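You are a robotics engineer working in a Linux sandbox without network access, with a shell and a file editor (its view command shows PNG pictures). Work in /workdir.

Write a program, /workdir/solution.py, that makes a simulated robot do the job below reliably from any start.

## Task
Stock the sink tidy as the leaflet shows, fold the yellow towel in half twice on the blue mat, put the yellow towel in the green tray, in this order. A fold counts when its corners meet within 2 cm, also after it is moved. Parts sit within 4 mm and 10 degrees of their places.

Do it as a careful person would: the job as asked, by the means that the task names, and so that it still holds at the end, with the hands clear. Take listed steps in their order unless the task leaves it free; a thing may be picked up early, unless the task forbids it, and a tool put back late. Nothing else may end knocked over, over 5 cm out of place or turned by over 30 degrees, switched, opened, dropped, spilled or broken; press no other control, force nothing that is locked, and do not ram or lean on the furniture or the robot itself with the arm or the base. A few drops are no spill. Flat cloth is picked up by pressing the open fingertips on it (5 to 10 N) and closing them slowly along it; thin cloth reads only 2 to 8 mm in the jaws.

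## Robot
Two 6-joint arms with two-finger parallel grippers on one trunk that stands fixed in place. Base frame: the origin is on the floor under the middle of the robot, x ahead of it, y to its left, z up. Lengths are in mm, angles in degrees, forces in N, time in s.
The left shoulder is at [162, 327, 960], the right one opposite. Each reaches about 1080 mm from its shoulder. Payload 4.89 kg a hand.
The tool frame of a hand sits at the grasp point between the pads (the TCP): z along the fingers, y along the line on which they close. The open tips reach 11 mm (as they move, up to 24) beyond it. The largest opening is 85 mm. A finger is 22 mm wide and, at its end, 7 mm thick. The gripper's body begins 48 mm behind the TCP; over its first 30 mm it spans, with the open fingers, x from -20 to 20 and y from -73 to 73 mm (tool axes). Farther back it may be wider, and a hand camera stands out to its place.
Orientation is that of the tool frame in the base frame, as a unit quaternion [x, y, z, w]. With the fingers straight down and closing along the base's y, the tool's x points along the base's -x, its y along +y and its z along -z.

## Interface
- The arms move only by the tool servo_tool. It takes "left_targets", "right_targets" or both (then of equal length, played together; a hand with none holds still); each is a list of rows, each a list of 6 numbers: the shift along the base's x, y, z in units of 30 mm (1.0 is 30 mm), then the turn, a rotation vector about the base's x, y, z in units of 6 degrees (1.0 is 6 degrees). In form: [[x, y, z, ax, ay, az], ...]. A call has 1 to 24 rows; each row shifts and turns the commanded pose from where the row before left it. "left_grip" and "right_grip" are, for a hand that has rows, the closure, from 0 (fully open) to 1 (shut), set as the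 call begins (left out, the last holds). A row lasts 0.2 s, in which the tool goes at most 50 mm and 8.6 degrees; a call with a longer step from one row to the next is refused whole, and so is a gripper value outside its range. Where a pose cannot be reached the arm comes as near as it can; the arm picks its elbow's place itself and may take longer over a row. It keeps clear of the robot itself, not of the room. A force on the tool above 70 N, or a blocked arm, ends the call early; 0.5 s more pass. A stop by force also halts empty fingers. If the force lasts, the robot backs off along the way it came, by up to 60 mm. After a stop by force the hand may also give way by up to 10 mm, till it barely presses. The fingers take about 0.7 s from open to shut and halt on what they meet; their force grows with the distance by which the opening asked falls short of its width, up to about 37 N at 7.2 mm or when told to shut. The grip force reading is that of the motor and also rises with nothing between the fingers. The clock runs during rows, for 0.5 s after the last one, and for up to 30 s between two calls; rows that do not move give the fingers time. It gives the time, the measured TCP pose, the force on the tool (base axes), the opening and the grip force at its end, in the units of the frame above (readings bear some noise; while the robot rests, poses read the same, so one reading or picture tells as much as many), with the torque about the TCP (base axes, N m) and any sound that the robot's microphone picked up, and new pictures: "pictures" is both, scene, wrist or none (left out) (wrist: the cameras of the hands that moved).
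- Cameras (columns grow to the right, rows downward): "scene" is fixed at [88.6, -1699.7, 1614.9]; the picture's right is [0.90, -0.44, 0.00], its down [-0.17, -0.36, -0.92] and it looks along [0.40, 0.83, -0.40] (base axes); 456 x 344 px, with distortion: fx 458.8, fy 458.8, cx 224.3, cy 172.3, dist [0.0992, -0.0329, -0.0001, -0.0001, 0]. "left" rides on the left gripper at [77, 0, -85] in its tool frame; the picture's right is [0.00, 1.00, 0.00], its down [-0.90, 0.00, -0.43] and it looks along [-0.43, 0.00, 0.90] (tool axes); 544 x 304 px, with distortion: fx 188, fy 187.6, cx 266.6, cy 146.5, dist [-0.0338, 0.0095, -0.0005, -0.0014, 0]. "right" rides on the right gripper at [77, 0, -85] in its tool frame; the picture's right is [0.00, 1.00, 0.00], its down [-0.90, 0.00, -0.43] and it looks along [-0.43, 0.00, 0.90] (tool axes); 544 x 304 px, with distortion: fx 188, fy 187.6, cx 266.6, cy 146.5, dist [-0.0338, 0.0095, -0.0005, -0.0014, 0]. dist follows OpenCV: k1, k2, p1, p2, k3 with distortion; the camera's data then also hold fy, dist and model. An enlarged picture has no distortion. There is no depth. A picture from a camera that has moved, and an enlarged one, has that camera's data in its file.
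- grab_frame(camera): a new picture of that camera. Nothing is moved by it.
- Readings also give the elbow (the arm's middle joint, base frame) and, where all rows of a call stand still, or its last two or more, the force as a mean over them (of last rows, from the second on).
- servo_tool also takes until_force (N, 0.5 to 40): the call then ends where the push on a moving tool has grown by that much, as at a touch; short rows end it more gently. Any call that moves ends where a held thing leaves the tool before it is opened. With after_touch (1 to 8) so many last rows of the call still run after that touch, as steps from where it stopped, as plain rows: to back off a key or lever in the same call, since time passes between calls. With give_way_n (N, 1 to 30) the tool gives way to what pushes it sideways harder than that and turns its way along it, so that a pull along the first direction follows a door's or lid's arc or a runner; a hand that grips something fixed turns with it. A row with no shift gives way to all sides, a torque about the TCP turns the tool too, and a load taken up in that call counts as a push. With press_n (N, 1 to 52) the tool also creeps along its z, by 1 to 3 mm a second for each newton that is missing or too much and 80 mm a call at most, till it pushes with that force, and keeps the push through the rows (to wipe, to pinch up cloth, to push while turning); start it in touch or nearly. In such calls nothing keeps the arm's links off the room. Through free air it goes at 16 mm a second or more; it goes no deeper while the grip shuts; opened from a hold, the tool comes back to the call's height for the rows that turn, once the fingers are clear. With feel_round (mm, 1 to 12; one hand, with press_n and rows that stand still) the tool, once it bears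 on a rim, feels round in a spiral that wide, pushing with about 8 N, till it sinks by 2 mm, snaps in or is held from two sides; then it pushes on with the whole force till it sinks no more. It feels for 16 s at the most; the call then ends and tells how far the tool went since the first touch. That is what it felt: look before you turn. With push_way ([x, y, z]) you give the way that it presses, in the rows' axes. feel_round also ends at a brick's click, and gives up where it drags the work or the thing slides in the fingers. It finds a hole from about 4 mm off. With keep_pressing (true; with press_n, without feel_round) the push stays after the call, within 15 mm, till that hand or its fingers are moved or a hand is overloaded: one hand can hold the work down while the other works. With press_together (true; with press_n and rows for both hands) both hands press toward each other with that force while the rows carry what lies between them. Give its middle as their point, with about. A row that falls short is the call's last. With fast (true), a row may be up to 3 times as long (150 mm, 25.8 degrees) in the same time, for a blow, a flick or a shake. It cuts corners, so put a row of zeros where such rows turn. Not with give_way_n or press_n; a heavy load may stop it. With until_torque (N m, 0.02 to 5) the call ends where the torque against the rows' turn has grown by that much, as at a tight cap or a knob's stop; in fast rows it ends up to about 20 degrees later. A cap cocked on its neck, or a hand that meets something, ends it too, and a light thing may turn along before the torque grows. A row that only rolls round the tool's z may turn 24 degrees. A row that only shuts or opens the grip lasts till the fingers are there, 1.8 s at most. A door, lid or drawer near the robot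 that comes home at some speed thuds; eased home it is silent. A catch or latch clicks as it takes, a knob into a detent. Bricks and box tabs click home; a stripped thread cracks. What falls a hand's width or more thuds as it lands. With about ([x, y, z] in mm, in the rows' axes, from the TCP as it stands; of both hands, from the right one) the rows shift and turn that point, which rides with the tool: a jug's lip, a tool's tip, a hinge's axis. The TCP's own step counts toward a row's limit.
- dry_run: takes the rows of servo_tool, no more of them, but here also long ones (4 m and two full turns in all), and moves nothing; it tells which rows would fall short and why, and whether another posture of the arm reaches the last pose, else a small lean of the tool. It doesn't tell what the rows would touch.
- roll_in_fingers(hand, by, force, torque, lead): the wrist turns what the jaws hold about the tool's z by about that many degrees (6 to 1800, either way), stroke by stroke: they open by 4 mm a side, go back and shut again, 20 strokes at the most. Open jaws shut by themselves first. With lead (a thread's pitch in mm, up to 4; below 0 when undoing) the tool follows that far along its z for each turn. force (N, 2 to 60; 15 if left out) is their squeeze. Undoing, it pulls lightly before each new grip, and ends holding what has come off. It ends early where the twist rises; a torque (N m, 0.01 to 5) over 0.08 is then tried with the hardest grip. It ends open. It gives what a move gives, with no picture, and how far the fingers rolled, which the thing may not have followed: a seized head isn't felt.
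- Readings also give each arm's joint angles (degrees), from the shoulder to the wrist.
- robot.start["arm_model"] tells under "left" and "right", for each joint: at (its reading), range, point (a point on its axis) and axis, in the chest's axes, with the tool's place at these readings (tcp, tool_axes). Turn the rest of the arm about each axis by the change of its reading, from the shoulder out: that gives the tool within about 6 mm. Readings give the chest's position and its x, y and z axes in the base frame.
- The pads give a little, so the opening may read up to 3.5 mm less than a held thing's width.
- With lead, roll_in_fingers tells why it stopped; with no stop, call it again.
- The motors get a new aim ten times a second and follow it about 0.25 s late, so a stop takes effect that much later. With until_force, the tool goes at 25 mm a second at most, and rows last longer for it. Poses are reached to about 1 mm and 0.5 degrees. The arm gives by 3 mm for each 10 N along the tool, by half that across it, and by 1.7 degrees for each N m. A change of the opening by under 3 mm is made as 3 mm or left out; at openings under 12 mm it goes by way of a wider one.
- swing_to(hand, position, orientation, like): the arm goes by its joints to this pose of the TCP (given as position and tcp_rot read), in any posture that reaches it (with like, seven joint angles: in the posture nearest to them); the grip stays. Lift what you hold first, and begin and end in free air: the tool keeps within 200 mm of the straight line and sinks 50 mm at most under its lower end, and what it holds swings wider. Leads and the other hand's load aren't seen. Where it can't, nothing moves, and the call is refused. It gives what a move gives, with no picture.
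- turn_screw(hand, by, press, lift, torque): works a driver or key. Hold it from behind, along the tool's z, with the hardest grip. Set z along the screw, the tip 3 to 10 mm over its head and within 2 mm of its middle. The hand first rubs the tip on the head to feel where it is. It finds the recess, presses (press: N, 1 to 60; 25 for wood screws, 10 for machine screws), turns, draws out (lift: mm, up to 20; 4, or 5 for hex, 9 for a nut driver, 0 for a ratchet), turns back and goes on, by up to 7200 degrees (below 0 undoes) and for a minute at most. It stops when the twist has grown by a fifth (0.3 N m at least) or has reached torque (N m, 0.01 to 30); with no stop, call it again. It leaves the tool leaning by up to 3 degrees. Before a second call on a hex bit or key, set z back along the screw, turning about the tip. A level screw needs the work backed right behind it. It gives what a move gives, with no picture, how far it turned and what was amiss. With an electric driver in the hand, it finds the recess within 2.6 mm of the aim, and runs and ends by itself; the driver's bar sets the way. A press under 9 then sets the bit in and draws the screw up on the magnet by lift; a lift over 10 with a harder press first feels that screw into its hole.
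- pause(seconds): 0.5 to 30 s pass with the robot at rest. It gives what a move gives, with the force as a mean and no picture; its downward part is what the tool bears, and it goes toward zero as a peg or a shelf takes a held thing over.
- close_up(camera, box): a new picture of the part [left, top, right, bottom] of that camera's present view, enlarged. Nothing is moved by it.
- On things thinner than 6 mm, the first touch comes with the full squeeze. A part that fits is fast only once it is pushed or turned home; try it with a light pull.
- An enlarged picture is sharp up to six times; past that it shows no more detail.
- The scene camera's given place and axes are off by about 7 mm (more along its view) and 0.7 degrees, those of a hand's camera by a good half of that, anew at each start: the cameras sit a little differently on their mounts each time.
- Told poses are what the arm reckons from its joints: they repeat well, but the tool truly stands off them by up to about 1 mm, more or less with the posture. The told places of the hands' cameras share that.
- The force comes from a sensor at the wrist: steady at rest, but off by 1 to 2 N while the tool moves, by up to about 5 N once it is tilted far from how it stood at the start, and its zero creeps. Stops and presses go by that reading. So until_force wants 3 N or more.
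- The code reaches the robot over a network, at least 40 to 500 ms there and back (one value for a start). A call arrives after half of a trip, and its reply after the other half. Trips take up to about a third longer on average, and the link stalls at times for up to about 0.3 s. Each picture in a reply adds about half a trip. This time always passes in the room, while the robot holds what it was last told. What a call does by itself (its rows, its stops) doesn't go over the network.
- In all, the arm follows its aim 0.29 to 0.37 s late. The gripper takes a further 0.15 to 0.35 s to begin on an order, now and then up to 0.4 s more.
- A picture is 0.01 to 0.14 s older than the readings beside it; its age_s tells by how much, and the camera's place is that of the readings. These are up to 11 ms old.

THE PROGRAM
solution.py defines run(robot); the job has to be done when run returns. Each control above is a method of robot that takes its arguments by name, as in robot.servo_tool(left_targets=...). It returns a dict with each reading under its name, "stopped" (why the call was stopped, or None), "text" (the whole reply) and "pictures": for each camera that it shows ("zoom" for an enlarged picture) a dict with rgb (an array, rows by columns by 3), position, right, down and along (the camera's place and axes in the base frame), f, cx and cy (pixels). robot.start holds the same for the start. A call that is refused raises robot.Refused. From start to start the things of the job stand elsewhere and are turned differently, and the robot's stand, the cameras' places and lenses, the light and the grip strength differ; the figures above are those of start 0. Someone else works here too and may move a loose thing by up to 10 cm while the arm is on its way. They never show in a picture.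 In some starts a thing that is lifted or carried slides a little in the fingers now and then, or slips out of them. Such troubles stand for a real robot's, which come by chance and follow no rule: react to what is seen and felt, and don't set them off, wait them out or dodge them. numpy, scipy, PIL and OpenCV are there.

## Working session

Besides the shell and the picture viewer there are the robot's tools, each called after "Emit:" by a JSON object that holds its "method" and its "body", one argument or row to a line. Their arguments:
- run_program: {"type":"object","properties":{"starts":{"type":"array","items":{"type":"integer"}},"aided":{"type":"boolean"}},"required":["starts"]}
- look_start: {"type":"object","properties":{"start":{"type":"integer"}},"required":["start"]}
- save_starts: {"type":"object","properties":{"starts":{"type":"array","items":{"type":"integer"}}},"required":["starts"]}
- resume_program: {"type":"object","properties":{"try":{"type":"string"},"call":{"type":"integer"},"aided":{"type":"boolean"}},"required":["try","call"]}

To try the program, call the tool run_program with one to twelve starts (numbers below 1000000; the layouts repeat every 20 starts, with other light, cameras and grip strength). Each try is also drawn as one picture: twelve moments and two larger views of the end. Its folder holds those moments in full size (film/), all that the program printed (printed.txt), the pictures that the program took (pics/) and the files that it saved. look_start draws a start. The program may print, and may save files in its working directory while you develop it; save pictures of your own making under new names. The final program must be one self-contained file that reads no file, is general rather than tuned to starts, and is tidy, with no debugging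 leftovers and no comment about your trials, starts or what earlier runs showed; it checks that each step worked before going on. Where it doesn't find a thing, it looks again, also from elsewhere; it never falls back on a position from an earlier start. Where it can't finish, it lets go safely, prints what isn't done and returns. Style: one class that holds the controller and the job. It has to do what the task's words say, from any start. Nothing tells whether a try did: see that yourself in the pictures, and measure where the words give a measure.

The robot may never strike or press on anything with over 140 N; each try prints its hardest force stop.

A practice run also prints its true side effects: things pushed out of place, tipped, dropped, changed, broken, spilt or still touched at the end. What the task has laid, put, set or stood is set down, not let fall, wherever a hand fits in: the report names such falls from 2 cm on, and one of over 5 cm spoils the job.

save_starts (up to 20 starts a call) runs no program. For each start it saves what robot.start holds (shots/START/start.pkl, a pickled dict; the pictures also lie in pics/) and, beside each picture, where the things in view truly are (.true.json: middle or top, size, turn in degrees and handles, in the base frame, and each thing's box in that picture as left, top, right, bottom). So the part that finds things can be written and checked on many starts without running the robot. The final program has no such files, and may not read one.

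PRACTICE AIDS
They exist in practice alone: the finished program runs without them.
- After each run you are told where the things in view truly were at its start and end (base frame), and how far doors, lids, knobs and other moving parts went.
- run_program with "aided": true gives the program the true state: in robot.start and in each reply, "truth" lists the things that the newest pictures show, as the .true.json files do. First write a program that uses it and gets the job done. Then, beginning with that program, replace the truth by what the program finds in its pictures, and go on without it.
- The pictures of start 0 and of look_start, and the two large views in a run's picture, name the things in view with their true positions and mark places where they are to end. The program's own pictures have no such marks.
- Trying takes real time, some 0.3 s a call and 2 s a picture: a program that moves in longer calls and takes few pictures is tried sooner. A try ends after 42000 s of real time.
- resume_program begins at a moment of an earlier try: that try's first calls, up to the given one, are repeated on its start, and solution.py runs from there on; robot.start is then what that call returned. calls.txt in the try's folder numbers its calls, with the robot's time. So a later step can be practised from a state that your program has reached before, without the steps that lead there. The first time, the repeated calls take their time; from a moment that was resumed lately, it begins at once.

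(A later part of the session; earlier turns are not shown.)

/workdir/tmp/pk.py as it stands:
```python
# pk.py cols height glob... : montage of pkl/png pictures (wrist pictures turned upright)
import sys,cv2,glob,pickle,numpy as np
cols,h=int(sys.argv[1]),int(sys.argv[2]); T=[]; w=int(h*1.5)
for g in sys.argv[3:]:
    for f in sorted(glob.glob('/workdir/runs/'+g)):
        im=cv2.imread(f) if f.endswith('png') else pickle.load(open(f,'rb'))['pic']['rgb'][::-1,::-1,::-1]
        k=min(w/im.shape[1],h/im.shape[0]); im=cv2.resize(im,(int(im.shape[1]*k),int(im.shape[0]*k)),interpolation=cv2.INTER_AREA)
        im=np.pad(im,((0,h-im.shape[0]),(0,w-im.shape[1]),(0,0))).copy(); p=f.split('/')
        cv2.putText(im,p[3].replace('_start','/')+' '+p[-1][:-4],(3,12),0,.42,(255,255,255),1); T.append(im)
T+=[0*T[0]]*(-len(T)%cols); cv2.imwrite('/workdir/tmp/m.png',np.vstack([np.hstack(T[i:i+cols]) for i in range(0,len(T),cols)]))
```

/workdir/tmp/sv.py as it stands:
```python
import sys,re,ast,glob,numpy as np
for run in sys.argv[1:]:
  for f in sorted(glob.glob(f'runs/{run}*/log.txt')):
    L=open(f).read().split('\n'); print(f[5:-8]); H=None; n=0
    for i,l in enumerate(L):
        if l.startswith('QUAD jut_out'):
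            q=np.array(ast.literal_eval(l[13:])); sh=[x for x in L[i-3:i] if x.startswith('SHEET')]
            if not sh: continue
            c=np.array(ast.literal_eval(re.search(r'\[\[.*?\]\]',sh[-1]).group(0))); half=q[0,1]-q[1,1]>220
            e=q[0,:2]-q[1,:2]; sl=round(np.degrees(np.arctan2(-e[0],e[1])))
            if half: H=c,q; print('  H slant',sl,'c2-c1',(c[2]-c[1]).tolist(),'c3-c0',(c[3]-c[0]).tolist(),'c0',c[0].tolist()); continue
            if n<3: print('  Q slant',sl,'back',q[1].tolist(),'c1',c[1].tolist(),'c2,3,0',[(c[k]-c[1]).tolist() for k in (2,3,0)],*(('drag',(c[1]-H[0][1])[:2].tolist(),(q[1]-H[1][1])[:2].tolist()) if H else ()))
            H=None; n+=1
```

Emit:
{"method": "run_program", "body": {
  "starts": [420,421,423,425,427,428,431,433,435,436,437,439],
  "aided": true
}}

```text
start 420: the program ran to its end; ended at 379 s after 188 calls; force stops 0; side effects: none; picture: runs/070_start420/film.png
truly, at the start (base frame, mm): white sink tidy middle [868.0, 111.0, 762.0], turned -85.0 degrees; small dish soap bottle middle [986.0, 213.0, 808.0], turned -85.0 degrees; wooden palm brush middle [908.0, 207.0, 775.0], turned 95.0 degrees; black sink stopper middle [835.0, 200.0, 760.0], turned 95.0 degrees; blue scouring block middle [773.0, 195.0, 765.0], turned -85.0 degrees; pink soap bar middle [718.0, 190.0, 764.0], turned -85.0 degrees; yellow towel middle [837.0, -177.0, 760.0], its own corners [[784.0, -105.0, 743.0], [948.0, -94.0, 742.0], [913.0, -183.0, 767.0], [742.0, -261.0, 741.0]], 25% lying open; linen tray top [835.0, -457.0, 744.0], turned -68.0 degrees; green tray middle [835.0, -457.0, 754.0], turned -68.0 degrees; small brown tray middle [862.0, 160.0, 746.0], turned -85.0 degrees
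truly, at the end (base frame, mm): white sink tidy middle [868.0, 111.0, 762.0], turned -85.0 degrees; small dish soap bottle middle [976.0, 119.0, 815.0], turned -85.0 degrees; wooden palm brush middle [914.0, 114.0, 782.0], turned 95.0 degrees; black sink stopper middle [856.0, 109.0, 767.0], turned 95.0 degrees; blue scouring block middle [803.0, 104.0, 772.0], turned -85.0 degrees; pink soap bar middle [752.0, 100.0, 771.0], turned -85.0 degrees; yellow towel middle [831.0, -442.0, 749.0], its own corners [[779.0, -547.0, 754.0], [776.0, -544.0, 745.0], [774.0, -548.0, 746.0], [781.0, -551.0, 753.0]], 27% lying open; blue mat top [860.0, -165.0, 740.0], turned -90.0 degrees; linen tray top [835.0, -457.0, 744.0], turned -68.0 degrees; green tray middle [835.0, -457.0, 754.0], turned -68.0 degrees; white stem middle [840.0, -770.0, 773.0], turned 90.0 degrees; new seal middle [760.0, -770.0, 754.0], turned 90.0 degrees; pizza box leaflet middle [1219.0, -370.0, 873.0], turned -90.0 degrees
truly, parts that move: brown pizza box lid flap turns from 90 (shut) to 0 (open) degrees: 0 at the start, 0 to 0 on the way, 0 at the end; brown pizza box left lid wing turns from 90 (shut) to 0 (open) degrees: 0 at the start, 0 to 0 on the way, 0 at the end; brown pizza box lid turns from 90 (shut) to 0 (open) degrees: 0 at the start, 0 to 0 on the way, 0 at the end; brown pizza box right lid wing turns from 90 (shut) to 0 (open) degrees: 0 at the start, 0 to 0 on the way, 0 at the end

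start 421: the program ran to its end; ended at 378 s after 202 calls; force stops 0; side effects: none; picture: runs/070_start421/film.png
truly, at the start (base frame, mm): white sink tidy middle [856.0, 110.0, 762.0], turned -91.0 degrees; small dish soap bottle middle [984.0, 200.0, 808.0], turned -91.0 degrees; wooden palm brush middle [906.0, 201.0, 775.0], turned 89.0 degrees; black sink stopper middle [832.0, 202.0, 760.0], turned 89.0 degrees; blue scouring block middle [770.0, 204.0, 765.0], turned -91.0 degrees; pink soap bar middle [715.0, 205.0, 764.0], turned -91.0 degrees; yellow towel middle [837.0, -177.0, 760.0], its own corners [[784.0, -105.0, 743.0], [948.0, -94.0, 742.0], [913.0, -183.0, 767.0], [742.0, -261.0, 741.0]], 25% lying open; linen tray top [806.0, -458.0, 744.0], turned -75.0 degrees; small brown tray middle [856.0, 160.0, 746.0], turned -91.0 degrees; green tray middle [806.0, -458.0, 754.0], turned -75.0 degrees
truly, at the end (base frame, mm): white sink tidy middle [856.0, 110.0, 762.0], turned -91.0 degrees; small dish soap bottle middle [965.0, 108.0, 815.0], turned -92.0 degrees; wooden palm brush middle [902.0, 109.0, 782.0], turned 89.0 degrees; black sink stopper middle [843.0, 110.0, 767.0], turned 89.0 degrees; blue scouring block middle [791.0, 112.0, 772.0], turned -91.0 degrees; pink soap bar middle [740.0, 112.0, 771.0], turned -91.0 degrees; yellow towel middle [685.0, -85.0, 752.0], its own corners [[678.0, 43.0, 744.0], [697.0, -85.0, 741.0], [667.0, -254.0, 741.0], [645.0, 14.0, 741.0]], 28% lying open; blue mat top [860.0, -165.0, 740.0], turned -90.0 degrees; linen tray top [806.0, -458.0, 744.0], turned -75.0 degrees; small brown tray middle [856.0, 160.0, 746.0], turned -91.0 degrees; sink tidy leaflet middle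 [1144.0, 77.0, 873.0], turned -91.0 degrees
Trying again: the block slipped out of the fingers.
Trying again: forced.
Trying again: no second tip of the towel was seen.
Trying again: no second tip of the towel was seen.
Trying again: no second tip of the towel was seen.
FAIL Trouble('the towel is not folded')

start 423: the program ran to its end; ended at 397 s after 196 calls; force stops 0; side effects: none; picture: runs/070_start423/film.png
truly, at the start (base frame, mm): white sink tidy middle [442.0, -69.0, 762.0], turned 0.0 degrees; small dish soap bottle middle [350.0, 58.0, 808.0], turned 0.0 degrees; wooden palm brush middle [350.0, -20.0, 775.0], turned 180.0 degrees; black sink stopper middle [350.0, -94.0, 760.0], turned 180.0 degrees; blue scouring block middle [350.0, -156.0, 765.0], turned 0.0 degrees; pink soap bar middle [350.0, -211.0, 764.0], turned 0.0 degrees; yellow towel middle [728.0, -13.0, 760.0], its own corners [[655.0, -66.0, 743.0], [645.0, 98.0, 742.0], [733.0, 63.0, 767.0], [812.0, -109.0, 741.0]], 25% lying open; blue mat top [715.0, 10.0, 740.0], turned 0.0 degrees; linen tray top [1021.0, 18.0, 744.0], turned 26.0 degrees; sink tidy leaflet middle [452.0, 335.0, 873.0], turned 8.0 degrees; pizza box leaflet middle [920.0, 368.0, 873.0], turned 0.0 degrees
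truly, at the end (base frame, mm): white sink tidy middle [442.0, -69.0, 762.0], turned 0.0 degrees; small dish soap bottle middle [441.0, 40.0, 815.0], turned -1.0 degrees; wooden palm brush middle [442.0, -23.0, 782.0], turned 180.0 degrees; black sink stopper middle [443.0, -80.0, 767.0], turned 179.0 degrees; blue scouring block middle [442.0, -134.0, 772.0], turned 0.0 degrees; pink soap bar middle [442.0, -184.0, 771.0], turned 1.0 degrees; yellow towel middle [1037.0, 18.0, 747.0], its own corners [[1124.0, -56.0, 753.0], [1131.0, -64.0, 745.0], [1129.0, -62.0, 747.0], [1129.0, -55.0, 752.0]], 27% lying open; blue mat top [715.0, 10.0, 740.0], turned 0.0 degrees; linen tray top [1021.0, 18.0, 744.0], turned 26.0 degrees; green tray middle [1021.0, 18.0, 754.0], turned 26.0 degrees; sink tidy leaflet middle [452.0, 335.0, 873.0], turned 8.0 degrees; pizza box leaflet middle [920.0, 368.0, 873.0], turned 0.0 degrees

start 425: the program ran to its end; ended at 337 s after 188 calls; force stops 0; side effects: none; picture: runs/070_start425/film.png
truly, at the start (base frame, mm): white sink tidy middle [838.0, 19.0, 762.0], turned -87.0 degrees; small dish soap bottle middle [960.0, 118.0, 808.0], turned -87.0 degrees; wooden palm brush middle [882.0, 114.0, 775.0], turned 93.0 degrees; black sink stopper middle [809.0, 110.0, 760.0], turned 93.0 degrees; blue scouring block middle [747.0, 107.0, 765.0], turned -87.0 degrees; pink soap bar middle [692.0, 104.0, 764.0], turned -87.0 degrees; yellow towel middle [837.0, -278.0, 760.0], its own corners [[784.0, -205.0, 743.0], [948.0, -195.0, 742.0], [913.0, -283.0, 767.0], [741.0, -362.0, 741.0]], 25% lying open; linen tray top [819.0, -537.0, 744.0], turned -114.0 degrees; green tray middle [819.0, -537.0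, 754.0], turned -114.0 degrees; small brown tray middle [835.0, 69.0, 746.0], turned -87.0 degrees
truly, at the end (base frame, mm): white sink tidy middle [838.0, 19.0, 762.0], turned -87.0 degrees; small dish soap bottle middle [947.0, 25.0, 815.0], turned -87.0 degrees; wooden palm brush middle [885.0, 21.0, 782.0], turned 92.0 degrees; black sink stopper middle [826.0, 19.0, 767.0], turned 93.0 degrees; blue scouring block middle [773.0, 16.0, 772.0], turned -87.0 degrees; pink soap bar middle [723.0, 13.0, 771.0], turned -87.0 degrees; yellow towel middle [824.0, -534.0, 747.0], its own corners [[711.0, -561.0, 753.0], [712.0, -568.0, 745.0], [705.0, -567.0, 747.0], [711.0, -569.0, 755.0]], 27% lying open; blue mat top [860.0, -265.0, 740.0], turned -90.0 degrees; linen tray top [819.0, -537.0, 744.0], turned -114.0 degrees; green tray middle [819.0, -537.0, 754.0], turned -114.0 degrees; steel spring middle [685.0, -845.0, 748.0], turned 90.0 degrees
truly, parts that move: brown pizza box left lid wing turns from 90 (shut) to 0 (open) degrees: 0 at the start, 0 to 0 on the way, 0 at the end; brown pizza box left back ear turns from 90 (shut) to 0 (open) degrees: 0 at the start, 0 to 0 on the way, 0 at the end; brown pizza box left side turns from 90 (shut) to 0 (open) degrees: 0 at the start, 0 to 0 on the way, 0 at the end; brown pizza box left front ear turns from 90 (shut) to 0 (open) degrees: 0 at the start, 0 to 0 on the way, 0 at the end

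start 427: the program ran to its end; ended at 370 s after 216 calls; force stops 0; side effects: none; picture: runs/070_start427/film.png
truly, at the start (base frame, mm): white sink tidy middle [795.0, 109.0, 762.0], turned -93.0 degrees; small dish soap bottle middle [927.0, 195.0, 808.0], turned -93.0 degrees; wooden palm brush middle [849.0, 199.0, 775.0], turned 87.0 degrees; black sink stopper middle [775.0, 203.0, 760.0], turned 87.0 degrees; blue scouring block middle [713.0, 206.0, 765.0], turned -93.0 degrees; pink soap bar middle [658.0, 209.0, 764.0], turned -93.0 degrees; yellow towel middle [837.0, -177.0, 760.0], its own corners [[784.0, -105.0, 743.0], [948.0, -94.0, 742.0], [913.0, -183.0, 767.0], [742.0, -261.0, 741.0]], 25% lying open; linen tray top [922.0, -434.0, 744.0], turned -69.0 degrees; small brown tray middle [797.0, 159.0, 746.0], turned -93.0 degrees; green tray middle [922.0, -434.0, 754.0], turned -69.0 degrees
truly, at the end (base frame, mm): white sink tidy middle [795.0, 109.0, 762.0], turned -93.0 degrees; small dish soap bottle middle [904.0, 104.0, 815.0], turned -93.0 degrees; wooden palm brush middle [840.0, 107.0, 782.0], turned 87.0 degrees; black sink stopper middle [783.0, 109.0, 767.0], turned 87.0 degrees; blue scouring block middle [731.0, 112.0, 772.0], turned -93.0 degrees; pink soap bar middle [679.0, 116.0, 771.0], turned -93.0 degrees; yellow towel middle [685.0, -92.0, 750.0], its own corners [[695.0, 68.0, 741.0], [703.0, -141.0, 741.0], [686.0, -264.0, 742.0], [653.0, 5.0, 757.0]], 28% lying open; blue mat top [860.0, -165.0, 740.0], turned -90.0 degrees; linen tray top [922.0, -434.0, 744.0], turned -69.0 degrees; green tray middle [922.0, -434.0, 754.0], turned -69.0 degrees
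truly, parts that move: brown pizza box left lid wing turns from 90 (shut) to 0 (open) degrees: 0 at the start, 0 to 0 on the way, 0 at the end; brown pizza box lid flap turns from 90 (shut) to 0 (open) degrees: 0 at the start, 0 to 0 on the way, 0 at the end; brown pizza box lid turns from 90 (shut) to 0 (open) degrees: 0 at the start, 0 to 0 on the way, 0 at the end; brown pizza box right lid wing turns from 90 (shut) to 0 (open) degrees: 0 at the start, 0 to 0 on the way, 0 at the end
Trying again: forced.
Trying again: a move ended early: fell short.
Trying again: a move ended early: fell short.
Trying again: a move ended early: fell short.
FAIL Trouble('the towel is not folded')

start 428: the program ran to its end; ended at 439 s after 223 calls; force stops 0; side effects: none; picture: runs/070_start428/film.png
truly, at the start (base frame, mm): white sink tidy middle [788.0, 99.0, 762.0], turned -90.0 degrees; small dish soap bottle middle [915.0, 190.0, 808.0], turned -90.0 degrees; wooden palm brush middle [837.0, 190.0, 775.0], turned 90.0 degrees; black sink stopper middle [763.0, 191.0, 760.0], turned 90.0 degrees; blue scouring block middle [701.0, 191.0, 765.0], turned -90.0 degrees; pink soap bar middle [646.0, 191.0, 764.0], turned -90.0 degrees; yellow towel middle [837.0, -178.0, 760.0], its own corners [[784.0, -105.0, 743.0], [948.0, -95.0, 742.0], [913.0, -183.0, 767.0], [741.0, -262.0, 741.0]], 25% lying open; linen tray top [801.0, -553.0, 744.0], turned -67.0 degrees; small brown tray middle [787.0, 149.0, 746.0], turned -90.0 degrees
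truly, at the end (base frame, mm): white sink tidy middle [788.0, 99.0, 762.0], turned -90.0 degrees; small dish soap bottle middle [898.0, 97.0, 815.0], turned -90.0 degrees; wooden palm brush middle [835.0, 98.0, 782.0], turned 90.0 degrees; black sink stopper middle [775.0, 98.0, 767.0], turned 89.0 degrees; blue scouring block middle [724.0, 99.0, 772.0], turned -90.0 degrees; pink soap bar middle [672.0, 100.0, 771.0], turned -90.0 degrees; yellow towel middle [663.0, -238.0, 740.0], its own corners [[573.0, -305.0, 734.0], [581.0, -309.0, 719.0], [582.0, -309.0, 723.0], [580.0, -303.0, 729.0]], 25% lying open; blue mat top [860.0, -165.0, 740.0], turned -90.0 degrees; linen tray top [801.0, -553.0, 744.0], turned -67.0 degrees; green tray middle [801.0, -553.0, 754.0], turned -67.0 degrees
Trying again: the block is no longer where it was.
FAIL Trouble("the towel's four corners were not gripped")

start 431: the program ran to its end; ended at 398 s after 227 calls; force stops 0; side effects: none; picture: runs/070_start431/film.png
truly, at the start (base frame, mm): white sink tidy middle [829.0, 105.0, 762.0], turned -84.0 degrees; small dish soap bottle middle [946.0, 209.0, 808.0], turned -84.0 degrees; wooden palm brush middle [868.0, 202.0, 775.0], turned 96.0 degrees; black sink stopper middle [795.0, 194.0, 760.0], turned 96.0 degrees; blue scouring block middle [733.0, 188.0, 765.0], turned -84.0 degrees; pink soap bar middle [678.0, 182.0, 764.0], turned -84.0 degrees; yellow towel middle [837.0, -177.0, 760.0], its own corners [[784.0, -105.0, 743.0], [948.0, -94.0, 742.0], [913.0, -183.0, 767.0], [742.0, -261.0, 741.0]], 25% lying open; linen tray top [792.0, -416.0, 744.0], turned -105.0 degrees; green tray middle [792.0, -416.0, 754.0], turned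 -105.0 degrees; small brown tray middle [823.0, 155.0, 746.0], turned -84.0 degrees
truly, at the end (base frame, mm): white sink tidy middle [830.0, 108.0, 762.0], turned -85.0 degrees; small dish soap bottle middle [939.0, 117.0, 815.0], turned -85.0 degrees; wooden palm brush middle [875.0, 111.0, 782.0], turned 95.0 degrees; black sink stopper middle [818.0, 106.0, 767.0], turned 91.0 degrees; blue scouring block middle [766.0, 101.0, 772.0], turned -85.0 degrees; pink soap bar middle [714.0, 96.0, 771.0], turned -85.0 degrees; yellow towel middle [675.0, -193.0, 744.0], its own corners [[601.0, -290.0, 747.0], [613.0, -284.0, 741.0], [613.0, -286.0, 745.0], [600.0, -295.0, 748.0]], 28% lying open; blue mat top [860.0, -165.0, 740.0], turned -90.0 degrees; linen tray top [792.0, -416.0, 744.0], turned -105.0 degrees; green tray middle [792.0, -416.0, 754.0], turned -105.0 degrees; small brown tray middle [824.0, 157.0, 746.0], turned -84.0 degrees
truly, parts that move: brown pizza box left lid wing turns from 90 (shut) to 0 (open) degrees: 0 at the start, 0 to 0 on the way, 0 at the end; brown pizza box lid flap turns from 90 (shut) to 0 (open) degrees: 0 at the start, 0 to 0 on the way, 0 at the end; brown pizza box lid turns from 90 (shut) to 0 (open) degrees: 0 at the start, 0 to 0 on the way, 0 at the end; brown pizza box right lid wing turns from 90 (shut) to 0 (open) degrees: 0 at the start, 0 to 0 on the way, 0 at the end
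Trying again: the soap slipped out of the fingers.
FAIL Trouble("the towel could not be slid to the table's edge")

start 433: the program ran to its end; ended at 357 s after 195 calls; force stops 0; side effects: none; picture: runs/070_start433/film.png
truly, at the start (base frame, mm): white sink tidy middle [800.0, 115.0, 762.0], turned -92.0 degrees; small dish soap bottle middle [931.0, 202.0, 808.0], turned -92.0 degrees; wooden palm brush middle [853.0, 205.0, 775.0], turned 88.0 degrees; black sink stopper middle [779.0, 208.0, 760.0], turned 88.0 degrees; blue scouring block middle [717.0, 210.0, 765.0], turned -92.0 degrees; pink soap bar middle [662.0, 212.0, 764.0], turned -92.0 degrees; yellow towel middle [837.0, -178.0, 760.0], its own corners [[784.0, -105.0, 743.0], [948.0, -95.0, 742.0], [913.0, -183.0, 767.0], [741.0, -262.0, 741.0]], 25% lying open; linen tray top [801.0, -421.0, 744.0], turned -111.0 degrees; small brown tray middle [801.0, 165.0, 746.0], turned -92.0 degrees; green tray middle [801.0, -421.0, 754.0], turned -111.0 degrees
truly, at the end (base frame, mm): white sink tidy middle [801.0, 115.0, 762.0], turned -92.0 degrees; small dish soap bottle middle [911.0, 110.0, 815.0], turned -92.0 degrees; wooden palm brush middle [847.0, 113.0, 782.0], turned 88.0 degrees; black sink stopper middle [789.0, 116.0, 767.0], turned 88.0 degrees; blue scouring block middle [735.0, 118.0, 772.0], turned -92.0 degrees; pink soap bar middle [685.0, 119.0, 771.0], turned -92.0 degrees; yellow towel middle [816.0, -414.0, 748.0], its own corners [[698.0, -437.0, 752.0], [706.0, -453.0, 745.0], [707.0, -455.0, 747.0], [698.0, -444.0, 755.0]], 27% lying open; blue mat top [860.0, -165.0, 740.0], turned -90.0 degrees; linen tray top [801.0, -421.0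, 744.0], turned -111.0 degrees; green tray middle [801.0, -421.0, 754.0], turned -111.0 degrees
truly, parts that move: brown pizza box left lid wing turns from 90 (shut) to 0 (open) degrees: 0 at the start, 0 to 0 on the way, 0 at the end; brown pizza box lid flap turns from 90 (shut) to 0 (open) degrees: 0 at the start, 0 to 0 on the way, 0 at the end; brown pizza box lid turns from 90 (shut) to 0 (open) degrees: 0 at the start, 0 to 0 on the way, 0 at the end

start 435: the program ran to its end; ended at 478 s after 223 calls; force stops 0; side effects: none; picture: runs/070_start435/film.png
truly, at the start (base frame, mm): white sink tidy middle [804.0, 209.0, 762.0], turned -97.0 degrees; small dish soap bottle middle [941.0, 285.0, 808.0], turned -97.0 degrees; wooden palm brush middle [864.0, 294.0, 775.0], turned 83.0 degrees; black sink stopper middle [790.0, 303.0, 760.0], turned 83.0 degrees; blue scouring block middle [729.0, 310.0, 765.0], turned -97.0 degrees; pink soap bar middle [674.0, 317.0, 764.0], turned -97.0 degrees; yellow towel middle [837.0, -77.0, 760.0], its own corners [[784.0, -5.0, 743.0], [948.0, 6.0, 742.0], [917.0, -87.0, 762.0], [742.0, -161.0, 741.0]], 25% lying open; linen tray top [882.0, -304.0, 744.0], turned -114.0 degrees; green tray middle [882.0, -304.0, 754.0], turned -114.0 degrees; small brown tray middle [809.0, 258.0, 746.0], turned -97.0 degrees
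truly, at the end (base frame, mm): white sink tidy middle [805.0, 210.0, 762.0], turned -97.0 degrees; small dish soap bottle middle [914.0, 198.0, 815.0], turned -97.0 degrees; wooden palm brush middle [851.0, 204.0, 782.0], turned 79.0 degrees; black sink stopper middle [794.0, 211.0, 767.0], turned 82.0 degrees; blue scouring block middle [741.0, 217.0, 772.0], turned -96.0 degrees; pink soap bar middle [691.0, 224.0, 771.0], turned -97.0 degrees; yellow towel middle [889.0, -302.0, 748.0], its own corners [[775.0, -317.0, 753.0], [776.0, -329.0, 745.0], [768.0, -331.0, 747.0], [776.0, -326.0, 756.0]], 27% lying open; blue mat top [860.0, -65.0, 740.0], turned -90.0 degrees; linen tray top [882.0, -305.0, 744.0], turned -113.0 degrees; green tray middle [882.0, -305.0, 754.0], turned -113.0 degrees; pizza box leaflet middle [1219.0, -270.0, 873.0], turned -90.0 degrees
truly, parts that move: brown pizza box lid flap turns from 90 (shut) to 0 (open) degrees: 0 at the start, 0 to 0 on the way, 0 at the end; brown pizza box lid turns from 90 (shut) to 0 (open) degrees: 0 at the start, 0 to 0 on the way, 0 at the end; brown pizza box left back ear turns from 90 (shut) to 0 (open) degrees: 0 at the start, 0 to 0 on the way, 0 at the end; brown pizza box left side turns from 90 (shut) to 0 (open) degrees: 0 at the start, 0 to 0 on the way, 0 at the end; brown pizza box left front ear turns from 90 (shut) to 0 (open) degrees: 0 at the start, 0 to 0 on the way, 0 at the end

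start 436: the program ran to its end; ended at 368 s after 215 calls; force stops 0; side effects: none; picture: runs/070_start436/film.png
truly, at the start (base frame, mm): white sink tidy middle [842.0, 25.0, 762.0], turned -79.0 degrees; small dish soap bottle middle [950.0, 138.0, 808.0], turned -79.0 degrees; wooden palm brush middle [873.0, 124.0, 775.0], turned 101.0 degrees; black sink stopper middle [801.0, 110.0, 760.0], turned 101.0 degrees; blue scouring block middle [740.0, 99.0, 765.0], turned -79.0 degrees; pink soap bar middle [686.0, 89.0, 764.0], turned -79.0 degrees; yellow towel middle [837.0, -277.0, 760.0], its own corners [[784.0, -205.0, 743.0], [948.0, -194.0, 742.0], [913.0, -283.0, 767.0], [742.0, -361.0, 741.0]], 25% lying open; linen tray top [815.0, -530.0, 744.0], turned -87.0 degrees; small brown tray middle [832.0, 74.0, 746.0], turned -79.0 degrees; green tray middle [815.0, -530.0, 754.0], turned -87.0 degrees
truly, at the end (base frame, mm): white sink tidy middle [842.0, 25.0, 762.0], turned -79.0 degrees; small dish soap bottle middle [950.0, 45.0, 815.0], turned -83.0 degrees; wooden palm brush middle [887.0, 33.0, 782.0], turned 100.0 degrees; black sink stopper middle [831.0, 22.0, 767.0], turned 101.0 degrees; blue scouring block middle [779.0, 14.0, 772.0], turned -79.0 degrees; pink soap bar middle [727.0, 3.0, 771.0], turned -79.0 degrees; yellow towel middle [817.0, -523.0, 748.0], its own corners [[723.0, -596.0, 753.0], [733.0, -599.0, 745.0], [726.0, -605.0, 747.0], [728.0, -603.0, 755.0]], 27% lying open; blue mat top [860.0, -265.0, 740.0], turned -90.0 degrees; linen tray top [815.0, -530.0, 744.0], turned -87.0 degrees; green tray middle [815.0, -530.0, 754.0], turned -87.0 degrees; white stem middle [840.0, -870.0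, 773.0], turned 90.0 degrees; pizza box leaflet middle [1219.0, -470.0, 873.0], turned -90.0 degrees
truly, parts that move: brown pizza box lid flap turns from 90 (shut) to 0 (open) degrees: 0 at the start, 0 to 0 on the way, 0 at the end; brown pizza box left lid wing turns from 90 (shut) to 0 (open) degrees: 0 at the start, 0 to 0 on the way, 0 at the end; brown pizza box lid turns from 90 (shut) to 0 (open) degrees: 0 at the start, 0 to 0 on the way, 0 at the end; brown pizza box right lid wing turns from 90 (shut) to 0 (open) degrees: 0 at the start, 0 to 0 on the way, 0 at the end

start 437: the program ran to its end; ended at 397 s after 190 calls; force stops 0; side effects: none; picture: runs/070_start437/film.png
truly, at the start (base frame, mm): white sink tidy middle [820.0, 162.0, 762.0], turned -84.0 degrees; small dish soap bottle middle [937.0, 266.0, 808.0], turned -84.0 degrees; wooden palm brush middle [859.0, 258.0, 775.0], turned 96.0 degrees; black sink stopper middle [786.0, 251.0, 760.0], turned 96.0 degrees; blue scouring block middle [724.0, 245.0, 765.0], turned -84.0 degrees; pink soap bar middle [669.0, 239.0, 764.0], turned -84.0 degrees; yellow towel middle [837.0, -127.0, 760.0], its own corners [[784.0, -55.0, 743.0], [948.0, -44.0, 742.0], [913.0, -133.0, 767.0], [742.0, -211.0, 741.0]], 25% lying open; linen tray top [872.0, -385.0, 744.0], turned -85.0 degrees; green tray middle [872.0, -385.0, 754.0], turned -85.0 degrees; small brown tray middle [814.0, 211.0, 746.0], turned -84.0 degrees
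truly, at the end (base frame, mm): white sink tidy middle [820.0, 162.0, 762.0], turned -84.0 degrees; small dish soap bottle middle [929.0, 172.0, 815.0], turned -84.0 degrees; wooden palm brush middle [865.0, 166.0, 782.0], turned 95.0 degrees; black sink stopper middle [807.0, 159.0, 767.0], turned 96.0 degrees; blue scouring block middle [755.0, 155.0, 772.0], turned -84.0 degrees; pink soap bar middle [705.0, 150.0, 771.0], turned -85.0 degrees; yellow towel middle [877.0, -371.0, 748.0], its own corners [[790.0, -451.0, 754.0], [799.0, -459.0, 745.0], [798.0, -459.0, 747.0], [791.0, -457.0, 755.0]], 27% lying open; blue mat top [860.0, -115.0, 740.0], turned -90.0 degrees; linen tray top [872.0, -385.0, 744.0], turned -85.0 degrees; green tray middle [872.0, -385.0, 754.0], turned -85.0 degrees; pizza box leaflet middle [1219.0, -320.0, 873.0], turned -90.0 degrees; white stem middle [840.0, -720.0, 773.0], turned 90.0 degrees
truly, parts that move: brown pizza box left lid wing turns from 90 (shut) to 0 (open) degrees: 0 at the start, 0 to 0 on the way, 0 at the end; brown pizza box lid flap turns from 90 (shut) to 0 (open) degrees: 0 at the start, 0 to 0 on the way, 0 at the end; brown pizza box lid turns from 90 (shut) to 0 (open) degrees: 0 at the start, 0 to 0 on the way, 0 at the end; brown pizza box right lid wing turns from 90 (shut) to 0 (open) degrees: 0 at the start, 0 to 0 on the way, 0 at the end

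start 439: the program ran to its end; ended at 352 s after 196 calls; force stops 0; side effects: kit towel on the floor; picture: runs/070_start439/film.png
truly, at the start (base frame, mm): white sink tidy middle [811.0, 200.0, 762.0], turned -92.0 degrees; small dish soap bottle middle [941.0, 287.0, 808.0], turned -92.0 degrees; wooden palm brush middle [863.0, 290.0, 775.0], turned 88.0 degrees; black sink stopper middle [789.0, 293.0, 760.0], turned 88.0 degrees; blue scouring block middle [727.0, 295.0, 765.0], turned -92.0 degrees; pink soap bar middle [672.0, 297.0, 764.0], turned -92.0 degrees; yellow towel middle [837.0, -78.0, 760.0], its own corners [[784.0, -5.0, 743.0], [948.0, 5.0, 742.0], [913.0, -83.0, 767.0], [741.0, -162.0, 741.0]], 25% lying open; linen tray top [846.0, -406.0, 744.0], turned -83.0 degrees; small brown tray middle [811.0, 250.0, 746.0], turned -92.0 degrees
truly, at the end (base frame, mm): white sink tidy middle [811.0, 200.0, 762.0], turned -92.0 degrees; small dish soap bottle middle [921.0, 197.0, 815.0], turned -92.0 degrees; wooden palm brush middle [858.0, 198.0, 782.0], turned 88.0 degrees; black sink stopper middle [799.0, 201.0, 767.0], turned 88.0 degrees; blue scouring block middle [747.0, 203.0, 772.0], turned -92.0 degrees; pink soap bar middle [695.0, 204.0, 771.0], turned -92.0 degrees; yellow towel middle [523.0, 109.0, 14.0], its own corners [[429.0, 218.0, 1.0], [661.0, 105.0, 1.0], [628.0, 114.0, 1.0], [457.0, 200.0, 1.0]], 23% lying open; blue mat top [860.0, -65.0, 740.0], turned -90.0 degrees; linen tray top [846.0, -406.0, 744.0], turned -83.0 degrees; small brown tray middle [811.0, 250.0, 746.0], turned -92.0 degrees
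Trying again: forced.
Trying again: no second tip of the towel was seen.
Trying again: a move ended early: fell short.
Trying again: the towel is not where it was.
FAIL Trouble('the towel is not folded')
```

```bash
cd /workdir && python3 tmp/sv.py 070 | cut -c1-150; python3 tmp/car.py 070 | grep -E "==|quad" | cut -c1-110
```

```text
070_start420
  H slant 11 c2-c1 [3, -2, 9] c3-c0 [-1, -16, 2] c0 [-46, 151, -5]
  Q slant 11 back [215, -115, 12] c1 [13, -141, 0] c2,3,0 [[-1, -4, 1], [9, -5, 16], [8, -8, 19]] drag [4, -1] [4, -9]
  Q slant -2 back [163, -139, 8] c1 [-37, -118, -7] c2,3,0 [[-1, -3, 1], [5, -8, 18], [3, -10, 20]]
070_start421
070_start423
  H slant 11 c2-c1 [1, -3, 3] c3-c0 [2, -12, 5] c0 [-43, 147, -6]
  Q slant 11 back [217, -120, 4] c1 [9, -146, 0] c2,3,0 [[1, -3, 2], [6, -8, 8], [7, -9, 10]] drag [-1, -3] [4, -11]
  Q slant -1 back [170, -142, 3] c1 [-36, -125, -1] c2,3,0 [[0, -3, 1], [3, -9, 9], [4, -10, 10]]
  Q slant -2 back [163, -144, 3] c1 [-42, -122, -6] c2,3,0 [[0, -4, 2], [2, -9, 11], [2, -10, 13]]
070_start425
  H slant 10 c2-c1 [4, -2, 13] c3-c0 [0, -13, 1] c0 [-45, 148, -5]
  Q slant 12 back [209, -109, 8] c1 [7, -152, 0] c2,3,0 [[-3, -4, 2], [8, -7, 10], [6, -3, 10]] drag [1, -11] [1, -1]
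  Q slant 5 back [163, -122, 7] c1 [-38, -137, -8] c2,3,0 [[-3, -3, 0], [2, -7, 13], [1, -3, 13]]
070_start427
070_start428
  H slant 12 c2-c1 [3, -2, 10] c3-c0 [2, -10, 3] c0 [-47, 144, -9]
  Q slant 19 back [218, -107, 4] c1 [24, -168, 0] c2,3,0 [[1, -6, 2], [3, 4, 14], [-2, 6, 22]] drag [15, -24] [6, 0]
  Q slant 6 back [168, -133, 8] c1 [-32, -152, -8] c2,3,0 [[0, -6, 2], [1, 2, 17], [-5, 5, 13]]
  Q slant 6 back [167, -133, 5] c1 [-34, -149, -2] c2,3,0 [[3, -2, 1], [5, 9, 4], [-1, 5, 18]]
070_start431
  H slant 11 c2-c1 [-1, -1, 9] c3-c0 [1, -11, 2] c0 [-47, 147, -13]
  Q slant 10 back [212, -127, 23] c1 [23, -146, 0] c2,3,0 [[-1, -1, 5], [-12, -9, 12], [-10, -5, 10]] drag [15, -2] [5, -18]
  Q slant 9 back [196, -123, 17] c1 [12, -143, 0] c2,3,0 [[-1, -2, 4], [-13, -9, 10], [-11, -5, 9]]
  Q slant 11 back [197, -117, 15] c1 [12, -143, 0] c2,3,0 [[-1, -2, 3], [-12, -10, 9], [-11, -6, 8]]
070_start433
  H slant 11 c2-c1 [-1, -5, 2] c3-c0 [0, -15, 2] c0 [-48, 148, -11]
  Q slant 13 back [212, -120, 5] c1 [12, -151, 0] c2,3,0 [[-1, -5, 2], [-3, -5, 8], [-5, -6, 10]] drag [6, -8] [5, -11]
  Q slant 8 back [167, -119, 2] c1 [-29, -140, -1] c2,3,0 [[-1, -4, 2], [-4, -5, 6], [-6, -5, 8]]
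070_start435
  H slant 11 c2-c1 [-5, -1, 6] c3-c0 [1, -12, 1] c0 [-43, 151, -7]
  Q slant 15 back [216, -102, 5] c1 [21, -152, 0] c2,3,0 [[-4, -1, 2], [0, 7, 18], [-2, 8, 17]] drag [7, -13] [6, 0]
  Q slant 9 back [170, -109, 2] c1 [-24, -139, 0] c2,3,0 [[-6, -2, 2], [-1, 6, 17], [-3, 8, 17]]
  Q slant 8 back [161, -112, 2] c1 [-33, -137, -7] c2,3,0 [[-4, -1, -1], [-6, 5, 14], [-7, 7, 12]]
070_start436
  H slant 10 c2-c1 [-5, -3, 4] c3-c0 [1, -15, 1] c0 [-45, 147, -4]
  Q slant 13 back [212, -118, 4] c1 [16, -158, 0] c2,3,0 [[-5, -3, 2], [-3, -5, 9], [-7, 0, 9]] drag [9, -14] [7, -7]
  Q slant 3 back [162, -132, 5] c1 [-34, -141, -3] c2,3,0 [[-5, -2, 1], [-6, -5, 8], [-8, 1, 7]]
070_start437
  H slant 12 c2-c1 [0, 0, 10] c3-c0 [-2, -9, 7] c0 [-45, 146, -24]
  Q slant 13 back [213, -110, 8] c1 [14, -150, 1] c2,3,0 [[-2, -1, 2], [-6, 0, 9], [-7, 3, 10]] drag [6, -7] [6, -12]
  Q slant -2 back [163, -135, 3] c1 [-30, -133, 0] c2,3,0 [[-3, -1, 2], [-6, 1, 10], [-7, 5, 11]]
070_start439
== 070_start420
   quad c1 [157, -378, 4] [216, 158] c2,c3,c0 [[-4, -3, 1], [1, -9, 8], [1, -4, 9]] spread 12
== 070_start423
   quad c1 [164, -420, 4] [215, 153] c2,c3,c0 [[2, 1, 2], [9, -1, 7], [10, 4, 8]] spread 13
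== 070_start425
   quad c1 [94, -333, 4] [215, 156] c2,c3,c0 [[-7, -1, 2], [-1, -1, 10], [-3, 6, 8]] spread 11
== 070_start428
   quad c1 [-34, -149, -2] [203, 152] c2,c3,c0 [[3, -2, 1], [6, 8, 4], [0, 5, 18]] spread 19
   quad c1 [-34, -149, -8] [199, 152] c2,c3,c0 [[2, -2, 2], [4, 9, 6], [-5, 6, 19]] spread 21
   quad c1 [-39, -146, -5] [199, 151] c2,c3,c0 [[3, -3, 2], [6, 8, 5], [0, 3, 14]] spread 14
   quad c1 [-40, -143, -20] [189, 151] c2,c3,c0 [[2, -3, 3], [3, 8, 7], [-5, 3, 12]] spread 13
== 070_start433
   quad c1 [85, -323, 4] [217, 154] c2,c3,c0 [[2, -2, 2], [-11, 6, 10], [-13, 13, 7]] spread 21
== 070_start435
   quad c1 [154, -296, 4] [216, 153] c2,c3,c0 [[-7, -5, 2], [-1, 3, 11], [-6, 11, 8]] spread 17
== 070_start436
   quad c1 [109, -340, 4] [214, 154] c2,c3,c0 [[-7, -5, 2], [-5, -4, 10], [-10, 4, 8]] spread 13
== 070_start437
   quad c1 [179, -346, 4] [216, 153] c2,c3,c0 [[-1, 0, 2], [-8, 3, 10], [-7, 10, 9]] spread 15
```

```bash
cd /workdir && awk '/SHOT scoop/{n++} n>=1' runs/070_start431/log.txt | grep -vE "^ pic|mount|travel" | cut -c1-190 | head -40; ls runs/070_start431 | grep -E "scoop|find_quad|fold_tw" | tr '\n' ' '; ls runs/070_start428 | grep -E "scoop|find_quad|fold_tw" | tr '\n' ' '
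```

```text
SHOT scoop [[-37, 126, 40], [8, -144, 2], [7, -145, 11], [-37, 124, 40]] [('l', 0, [5, 0, -26]), ('l', 3, [5, -1, -24])] 2.3 [-28, 107, 24] t 275.7 call 157
END fold_twice r ([149, 186], 1) []
  mv pinch 282.3 {'r': [754, 18, 759, 11, 0, -2]} [('r', [17, 98])] ap 53 err [0.3] gap [2.3, 50.5] 
  mv pinch 283.5 {'r': [754, 18, 741, 11, 0, -2]} [('r', [3, 99])] ap 47 err [2.7] gap [2.3, 50.5] 
   press 284.8 [[3.9, 2.1, 50.5, 9.7, -1.2]]
   press 286.1 [[3.0, 0.9, 50.5, 8.9, -1.2]]
   press 287.4 [[2.2, -0.2, 50.9, 9.1, -1.2]]
   press 288.8 [[1.7, -1.2, 50.9, 9.1, -1.2]]
   press 290.1 [[0.9, -2.4, 50.9, 8.7, -1.2]]
   press 291.4 [[0.2, -3.3, 50.9, 8.9, -1.2]]
   press 292.9 [[0.3, -2.5, 39.5, 9.3, 0.5]]
   press 294.4 [[1.8, -2.0, 27.0, 11.0, -0.2]]
   press 296.4 [[2.3, -0.6, 15.2, 11.5, -0.0]]
   press 298.3 [[2.4, 1.5, 1.9, 9.5, -1.2]]
  mv pinch 299.7 {'r': [758, -2, 746, 11, 0, -1]} [('r', [31, 111])] ap 56 err [4.1] gap [2.3, 1.9] 
PINCH (2, 50) {'r': ([138, 140, 2], [11, 0, -2], 1.9)} t 299.7 call 173
  jaws 32 [(31.9, 0.1)]
  mv let_go 303.1 {'r': [755, 11, 832, 11, 1, -2]} [('r', [25, 95])] ap 52 err [1.3] gap [2.3, 31.9] 
END fold_twice r ([146, 185], 4) []
  mv pinch 307.7 {'r': [750, 18, 759, 11, 0, -2]} [('r', [17, 101])] ap 49 err [0.9] gap [2.3, 50.2] 
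  mv pinch 308.9 {'r': [750, 18, 741, 11, 0, -2]} [('r', [3, 105])] ap 44 err [3.0] gap [2.3, 50.2] 
   press 310.2 [[3.6, 1.5, 50.5, 9.3, -1.2]]
   press 311.5 [[3.0, 0.5, 50.2, 8.2, -1.2]]
   press 312.8 [[2.2, -0.7, 50.2, 8.8, -1.2]]
   press 314.1 [[1.3, -1.8, 50.2, 9.0, -1.2]]
   press 315.5 [[0.9, -2.7, 50.5, 9.2, -1.2]]
   press 316.8 [[0.4, -3.7, 50.5, 8.8, -0.7]]
   press 318.9 [[0.1, -2.8, 39.9, 8.7, 0.4]]
   press 321.1 [[0.7, -2.1, 26.2, 11.8, 0.1]]
   press 323.1 [[1.5, -0.4, 14.4, 10.2, -0.7]]
   press 325.0 [[1.8, 1.8, 7.2, 9.5, -0.2]]
  mv pinch 326.3 {'r': [755, -2, 746, 11, 1, -2]} [('r', [30, 113])] ap 53 err [3.5] gap [2.3, 6.5] 
PINCH (2, 50) {'r': ([136, 140, 1], [11, 0, -2], 6.5)} t 326.3 call 191
  mv follow 330.8 {'l': [620, -219, 797, 11, 0, 0], 'r': [791, -174, 797, 11, -11, -4]} [('l', [22, 71]), ('r', [23, 38])] ap 25 err [1.2, 3.6] gap [2.3, 2.3] 
  mv follow 332.9 {'l': [627, -264, 753, 11, 0, 0], 'r': [800, -217, 753, 11, -12, -3]} [('l', [45, 36]), ('r', [59, 90])] ap 23 err [2.0, 1.3] gap [2.3, 2.3] 
  jaws 28 [(27.7, 0.1), (28.5, 0.0)]
  mv follow 338.9 {'l': [637, -311, 839, 11, 5, -6], 'r': [809, -264, 830, 11, -8, -2]} [('l', [32, 20]), ('r', [25, 100])] ap 20 err [4.9, 4.1] gap [27.7, 28.5] 
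SHEET find_quad [[13, -151, 10], [23, -146, 0], [22, -147, 5], [11, -155, 12]] 0.28 d12,d03 5 5 spread 19 t 347.2 call 198
QUAD jut_out [[183, 33, 3], [212, -127, 23], [-28, -17, 3], [10, -167, 4]]
  mv shove 351.1 {'r': [802, -240, 738, -90, -6, 0]} [('r', [49, 127])] ap 447 err [0.3] gap [27.7, 69.9] 
035_find_quadr.pkl 040_find_quadr.pkl 041_scoop.png 042_fold_twicer.pkl 043_fold_twicer.pkl 044_find_quadr.pkl 045_find_quadr.pkl 046_find_quadr.pkl 047_find_quadr.pkl 048_find_quadr.pkl 035_find_quadr.pkl 040_find_quadr.pkl 041_scoop.png 042_fold_twicer.pkl 043_find_quadr.pkl 044_find_quadr.pkl 046_scoop.png 047_find_quadr.pkl 048_find_quadr.pkl 050_scoop.png 051_find_quadr.pkl 052_find_quadr.pkl 054_scoop.png 
```

```bash
cd /workdir && python3 tmp/pk.py 3 300 '070_start431/042*pkl' '070_start431/044*pkl' '070_start431/048*pkl' '070_start428/043*pkl' '070_start428/046*png' '070_start428/050*png' ; grep -E "SHOT|jaws 0" runs/070_start428/log.txt | tail -7 | cut -c1-220
```

```text
SHOT scoop [[-33, 127, 41], [9, -144, 3], [12, -146, 12], [-30, 116, 36]] [('l', 0, [5, 1, -28]), ('l', 3, [4, -2, -16])] 3.2 [-24, 106, 25] t 288.1 call 154
  jaws 0 [(3.2, 22.1)]
SHOT scoop [[-35, -144, 16], [-34, -149, -2], [-31, -151, -1], [-29, -140, 2]] [] 72.4 [-44, -143, 72] t 362.9 call 188
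  jaws 0 [(2.8, 21.5)]
SHOT scoop [[-39, -143, 9], [-39, -146, -5], [-36, -149, -3], [-34, -138, 0]] [] 72.4 [-43, -142, 71] t 400.8 call 205
  jaws 0 [(3.2, 21.7)]
SHOT scoop [[-46, -139, -7], [-38, -143, -22], [-37, -143, -18], [-39, -137, -12]] [] 72.0 [-43, -138, 71] t 438.4 call 222
```

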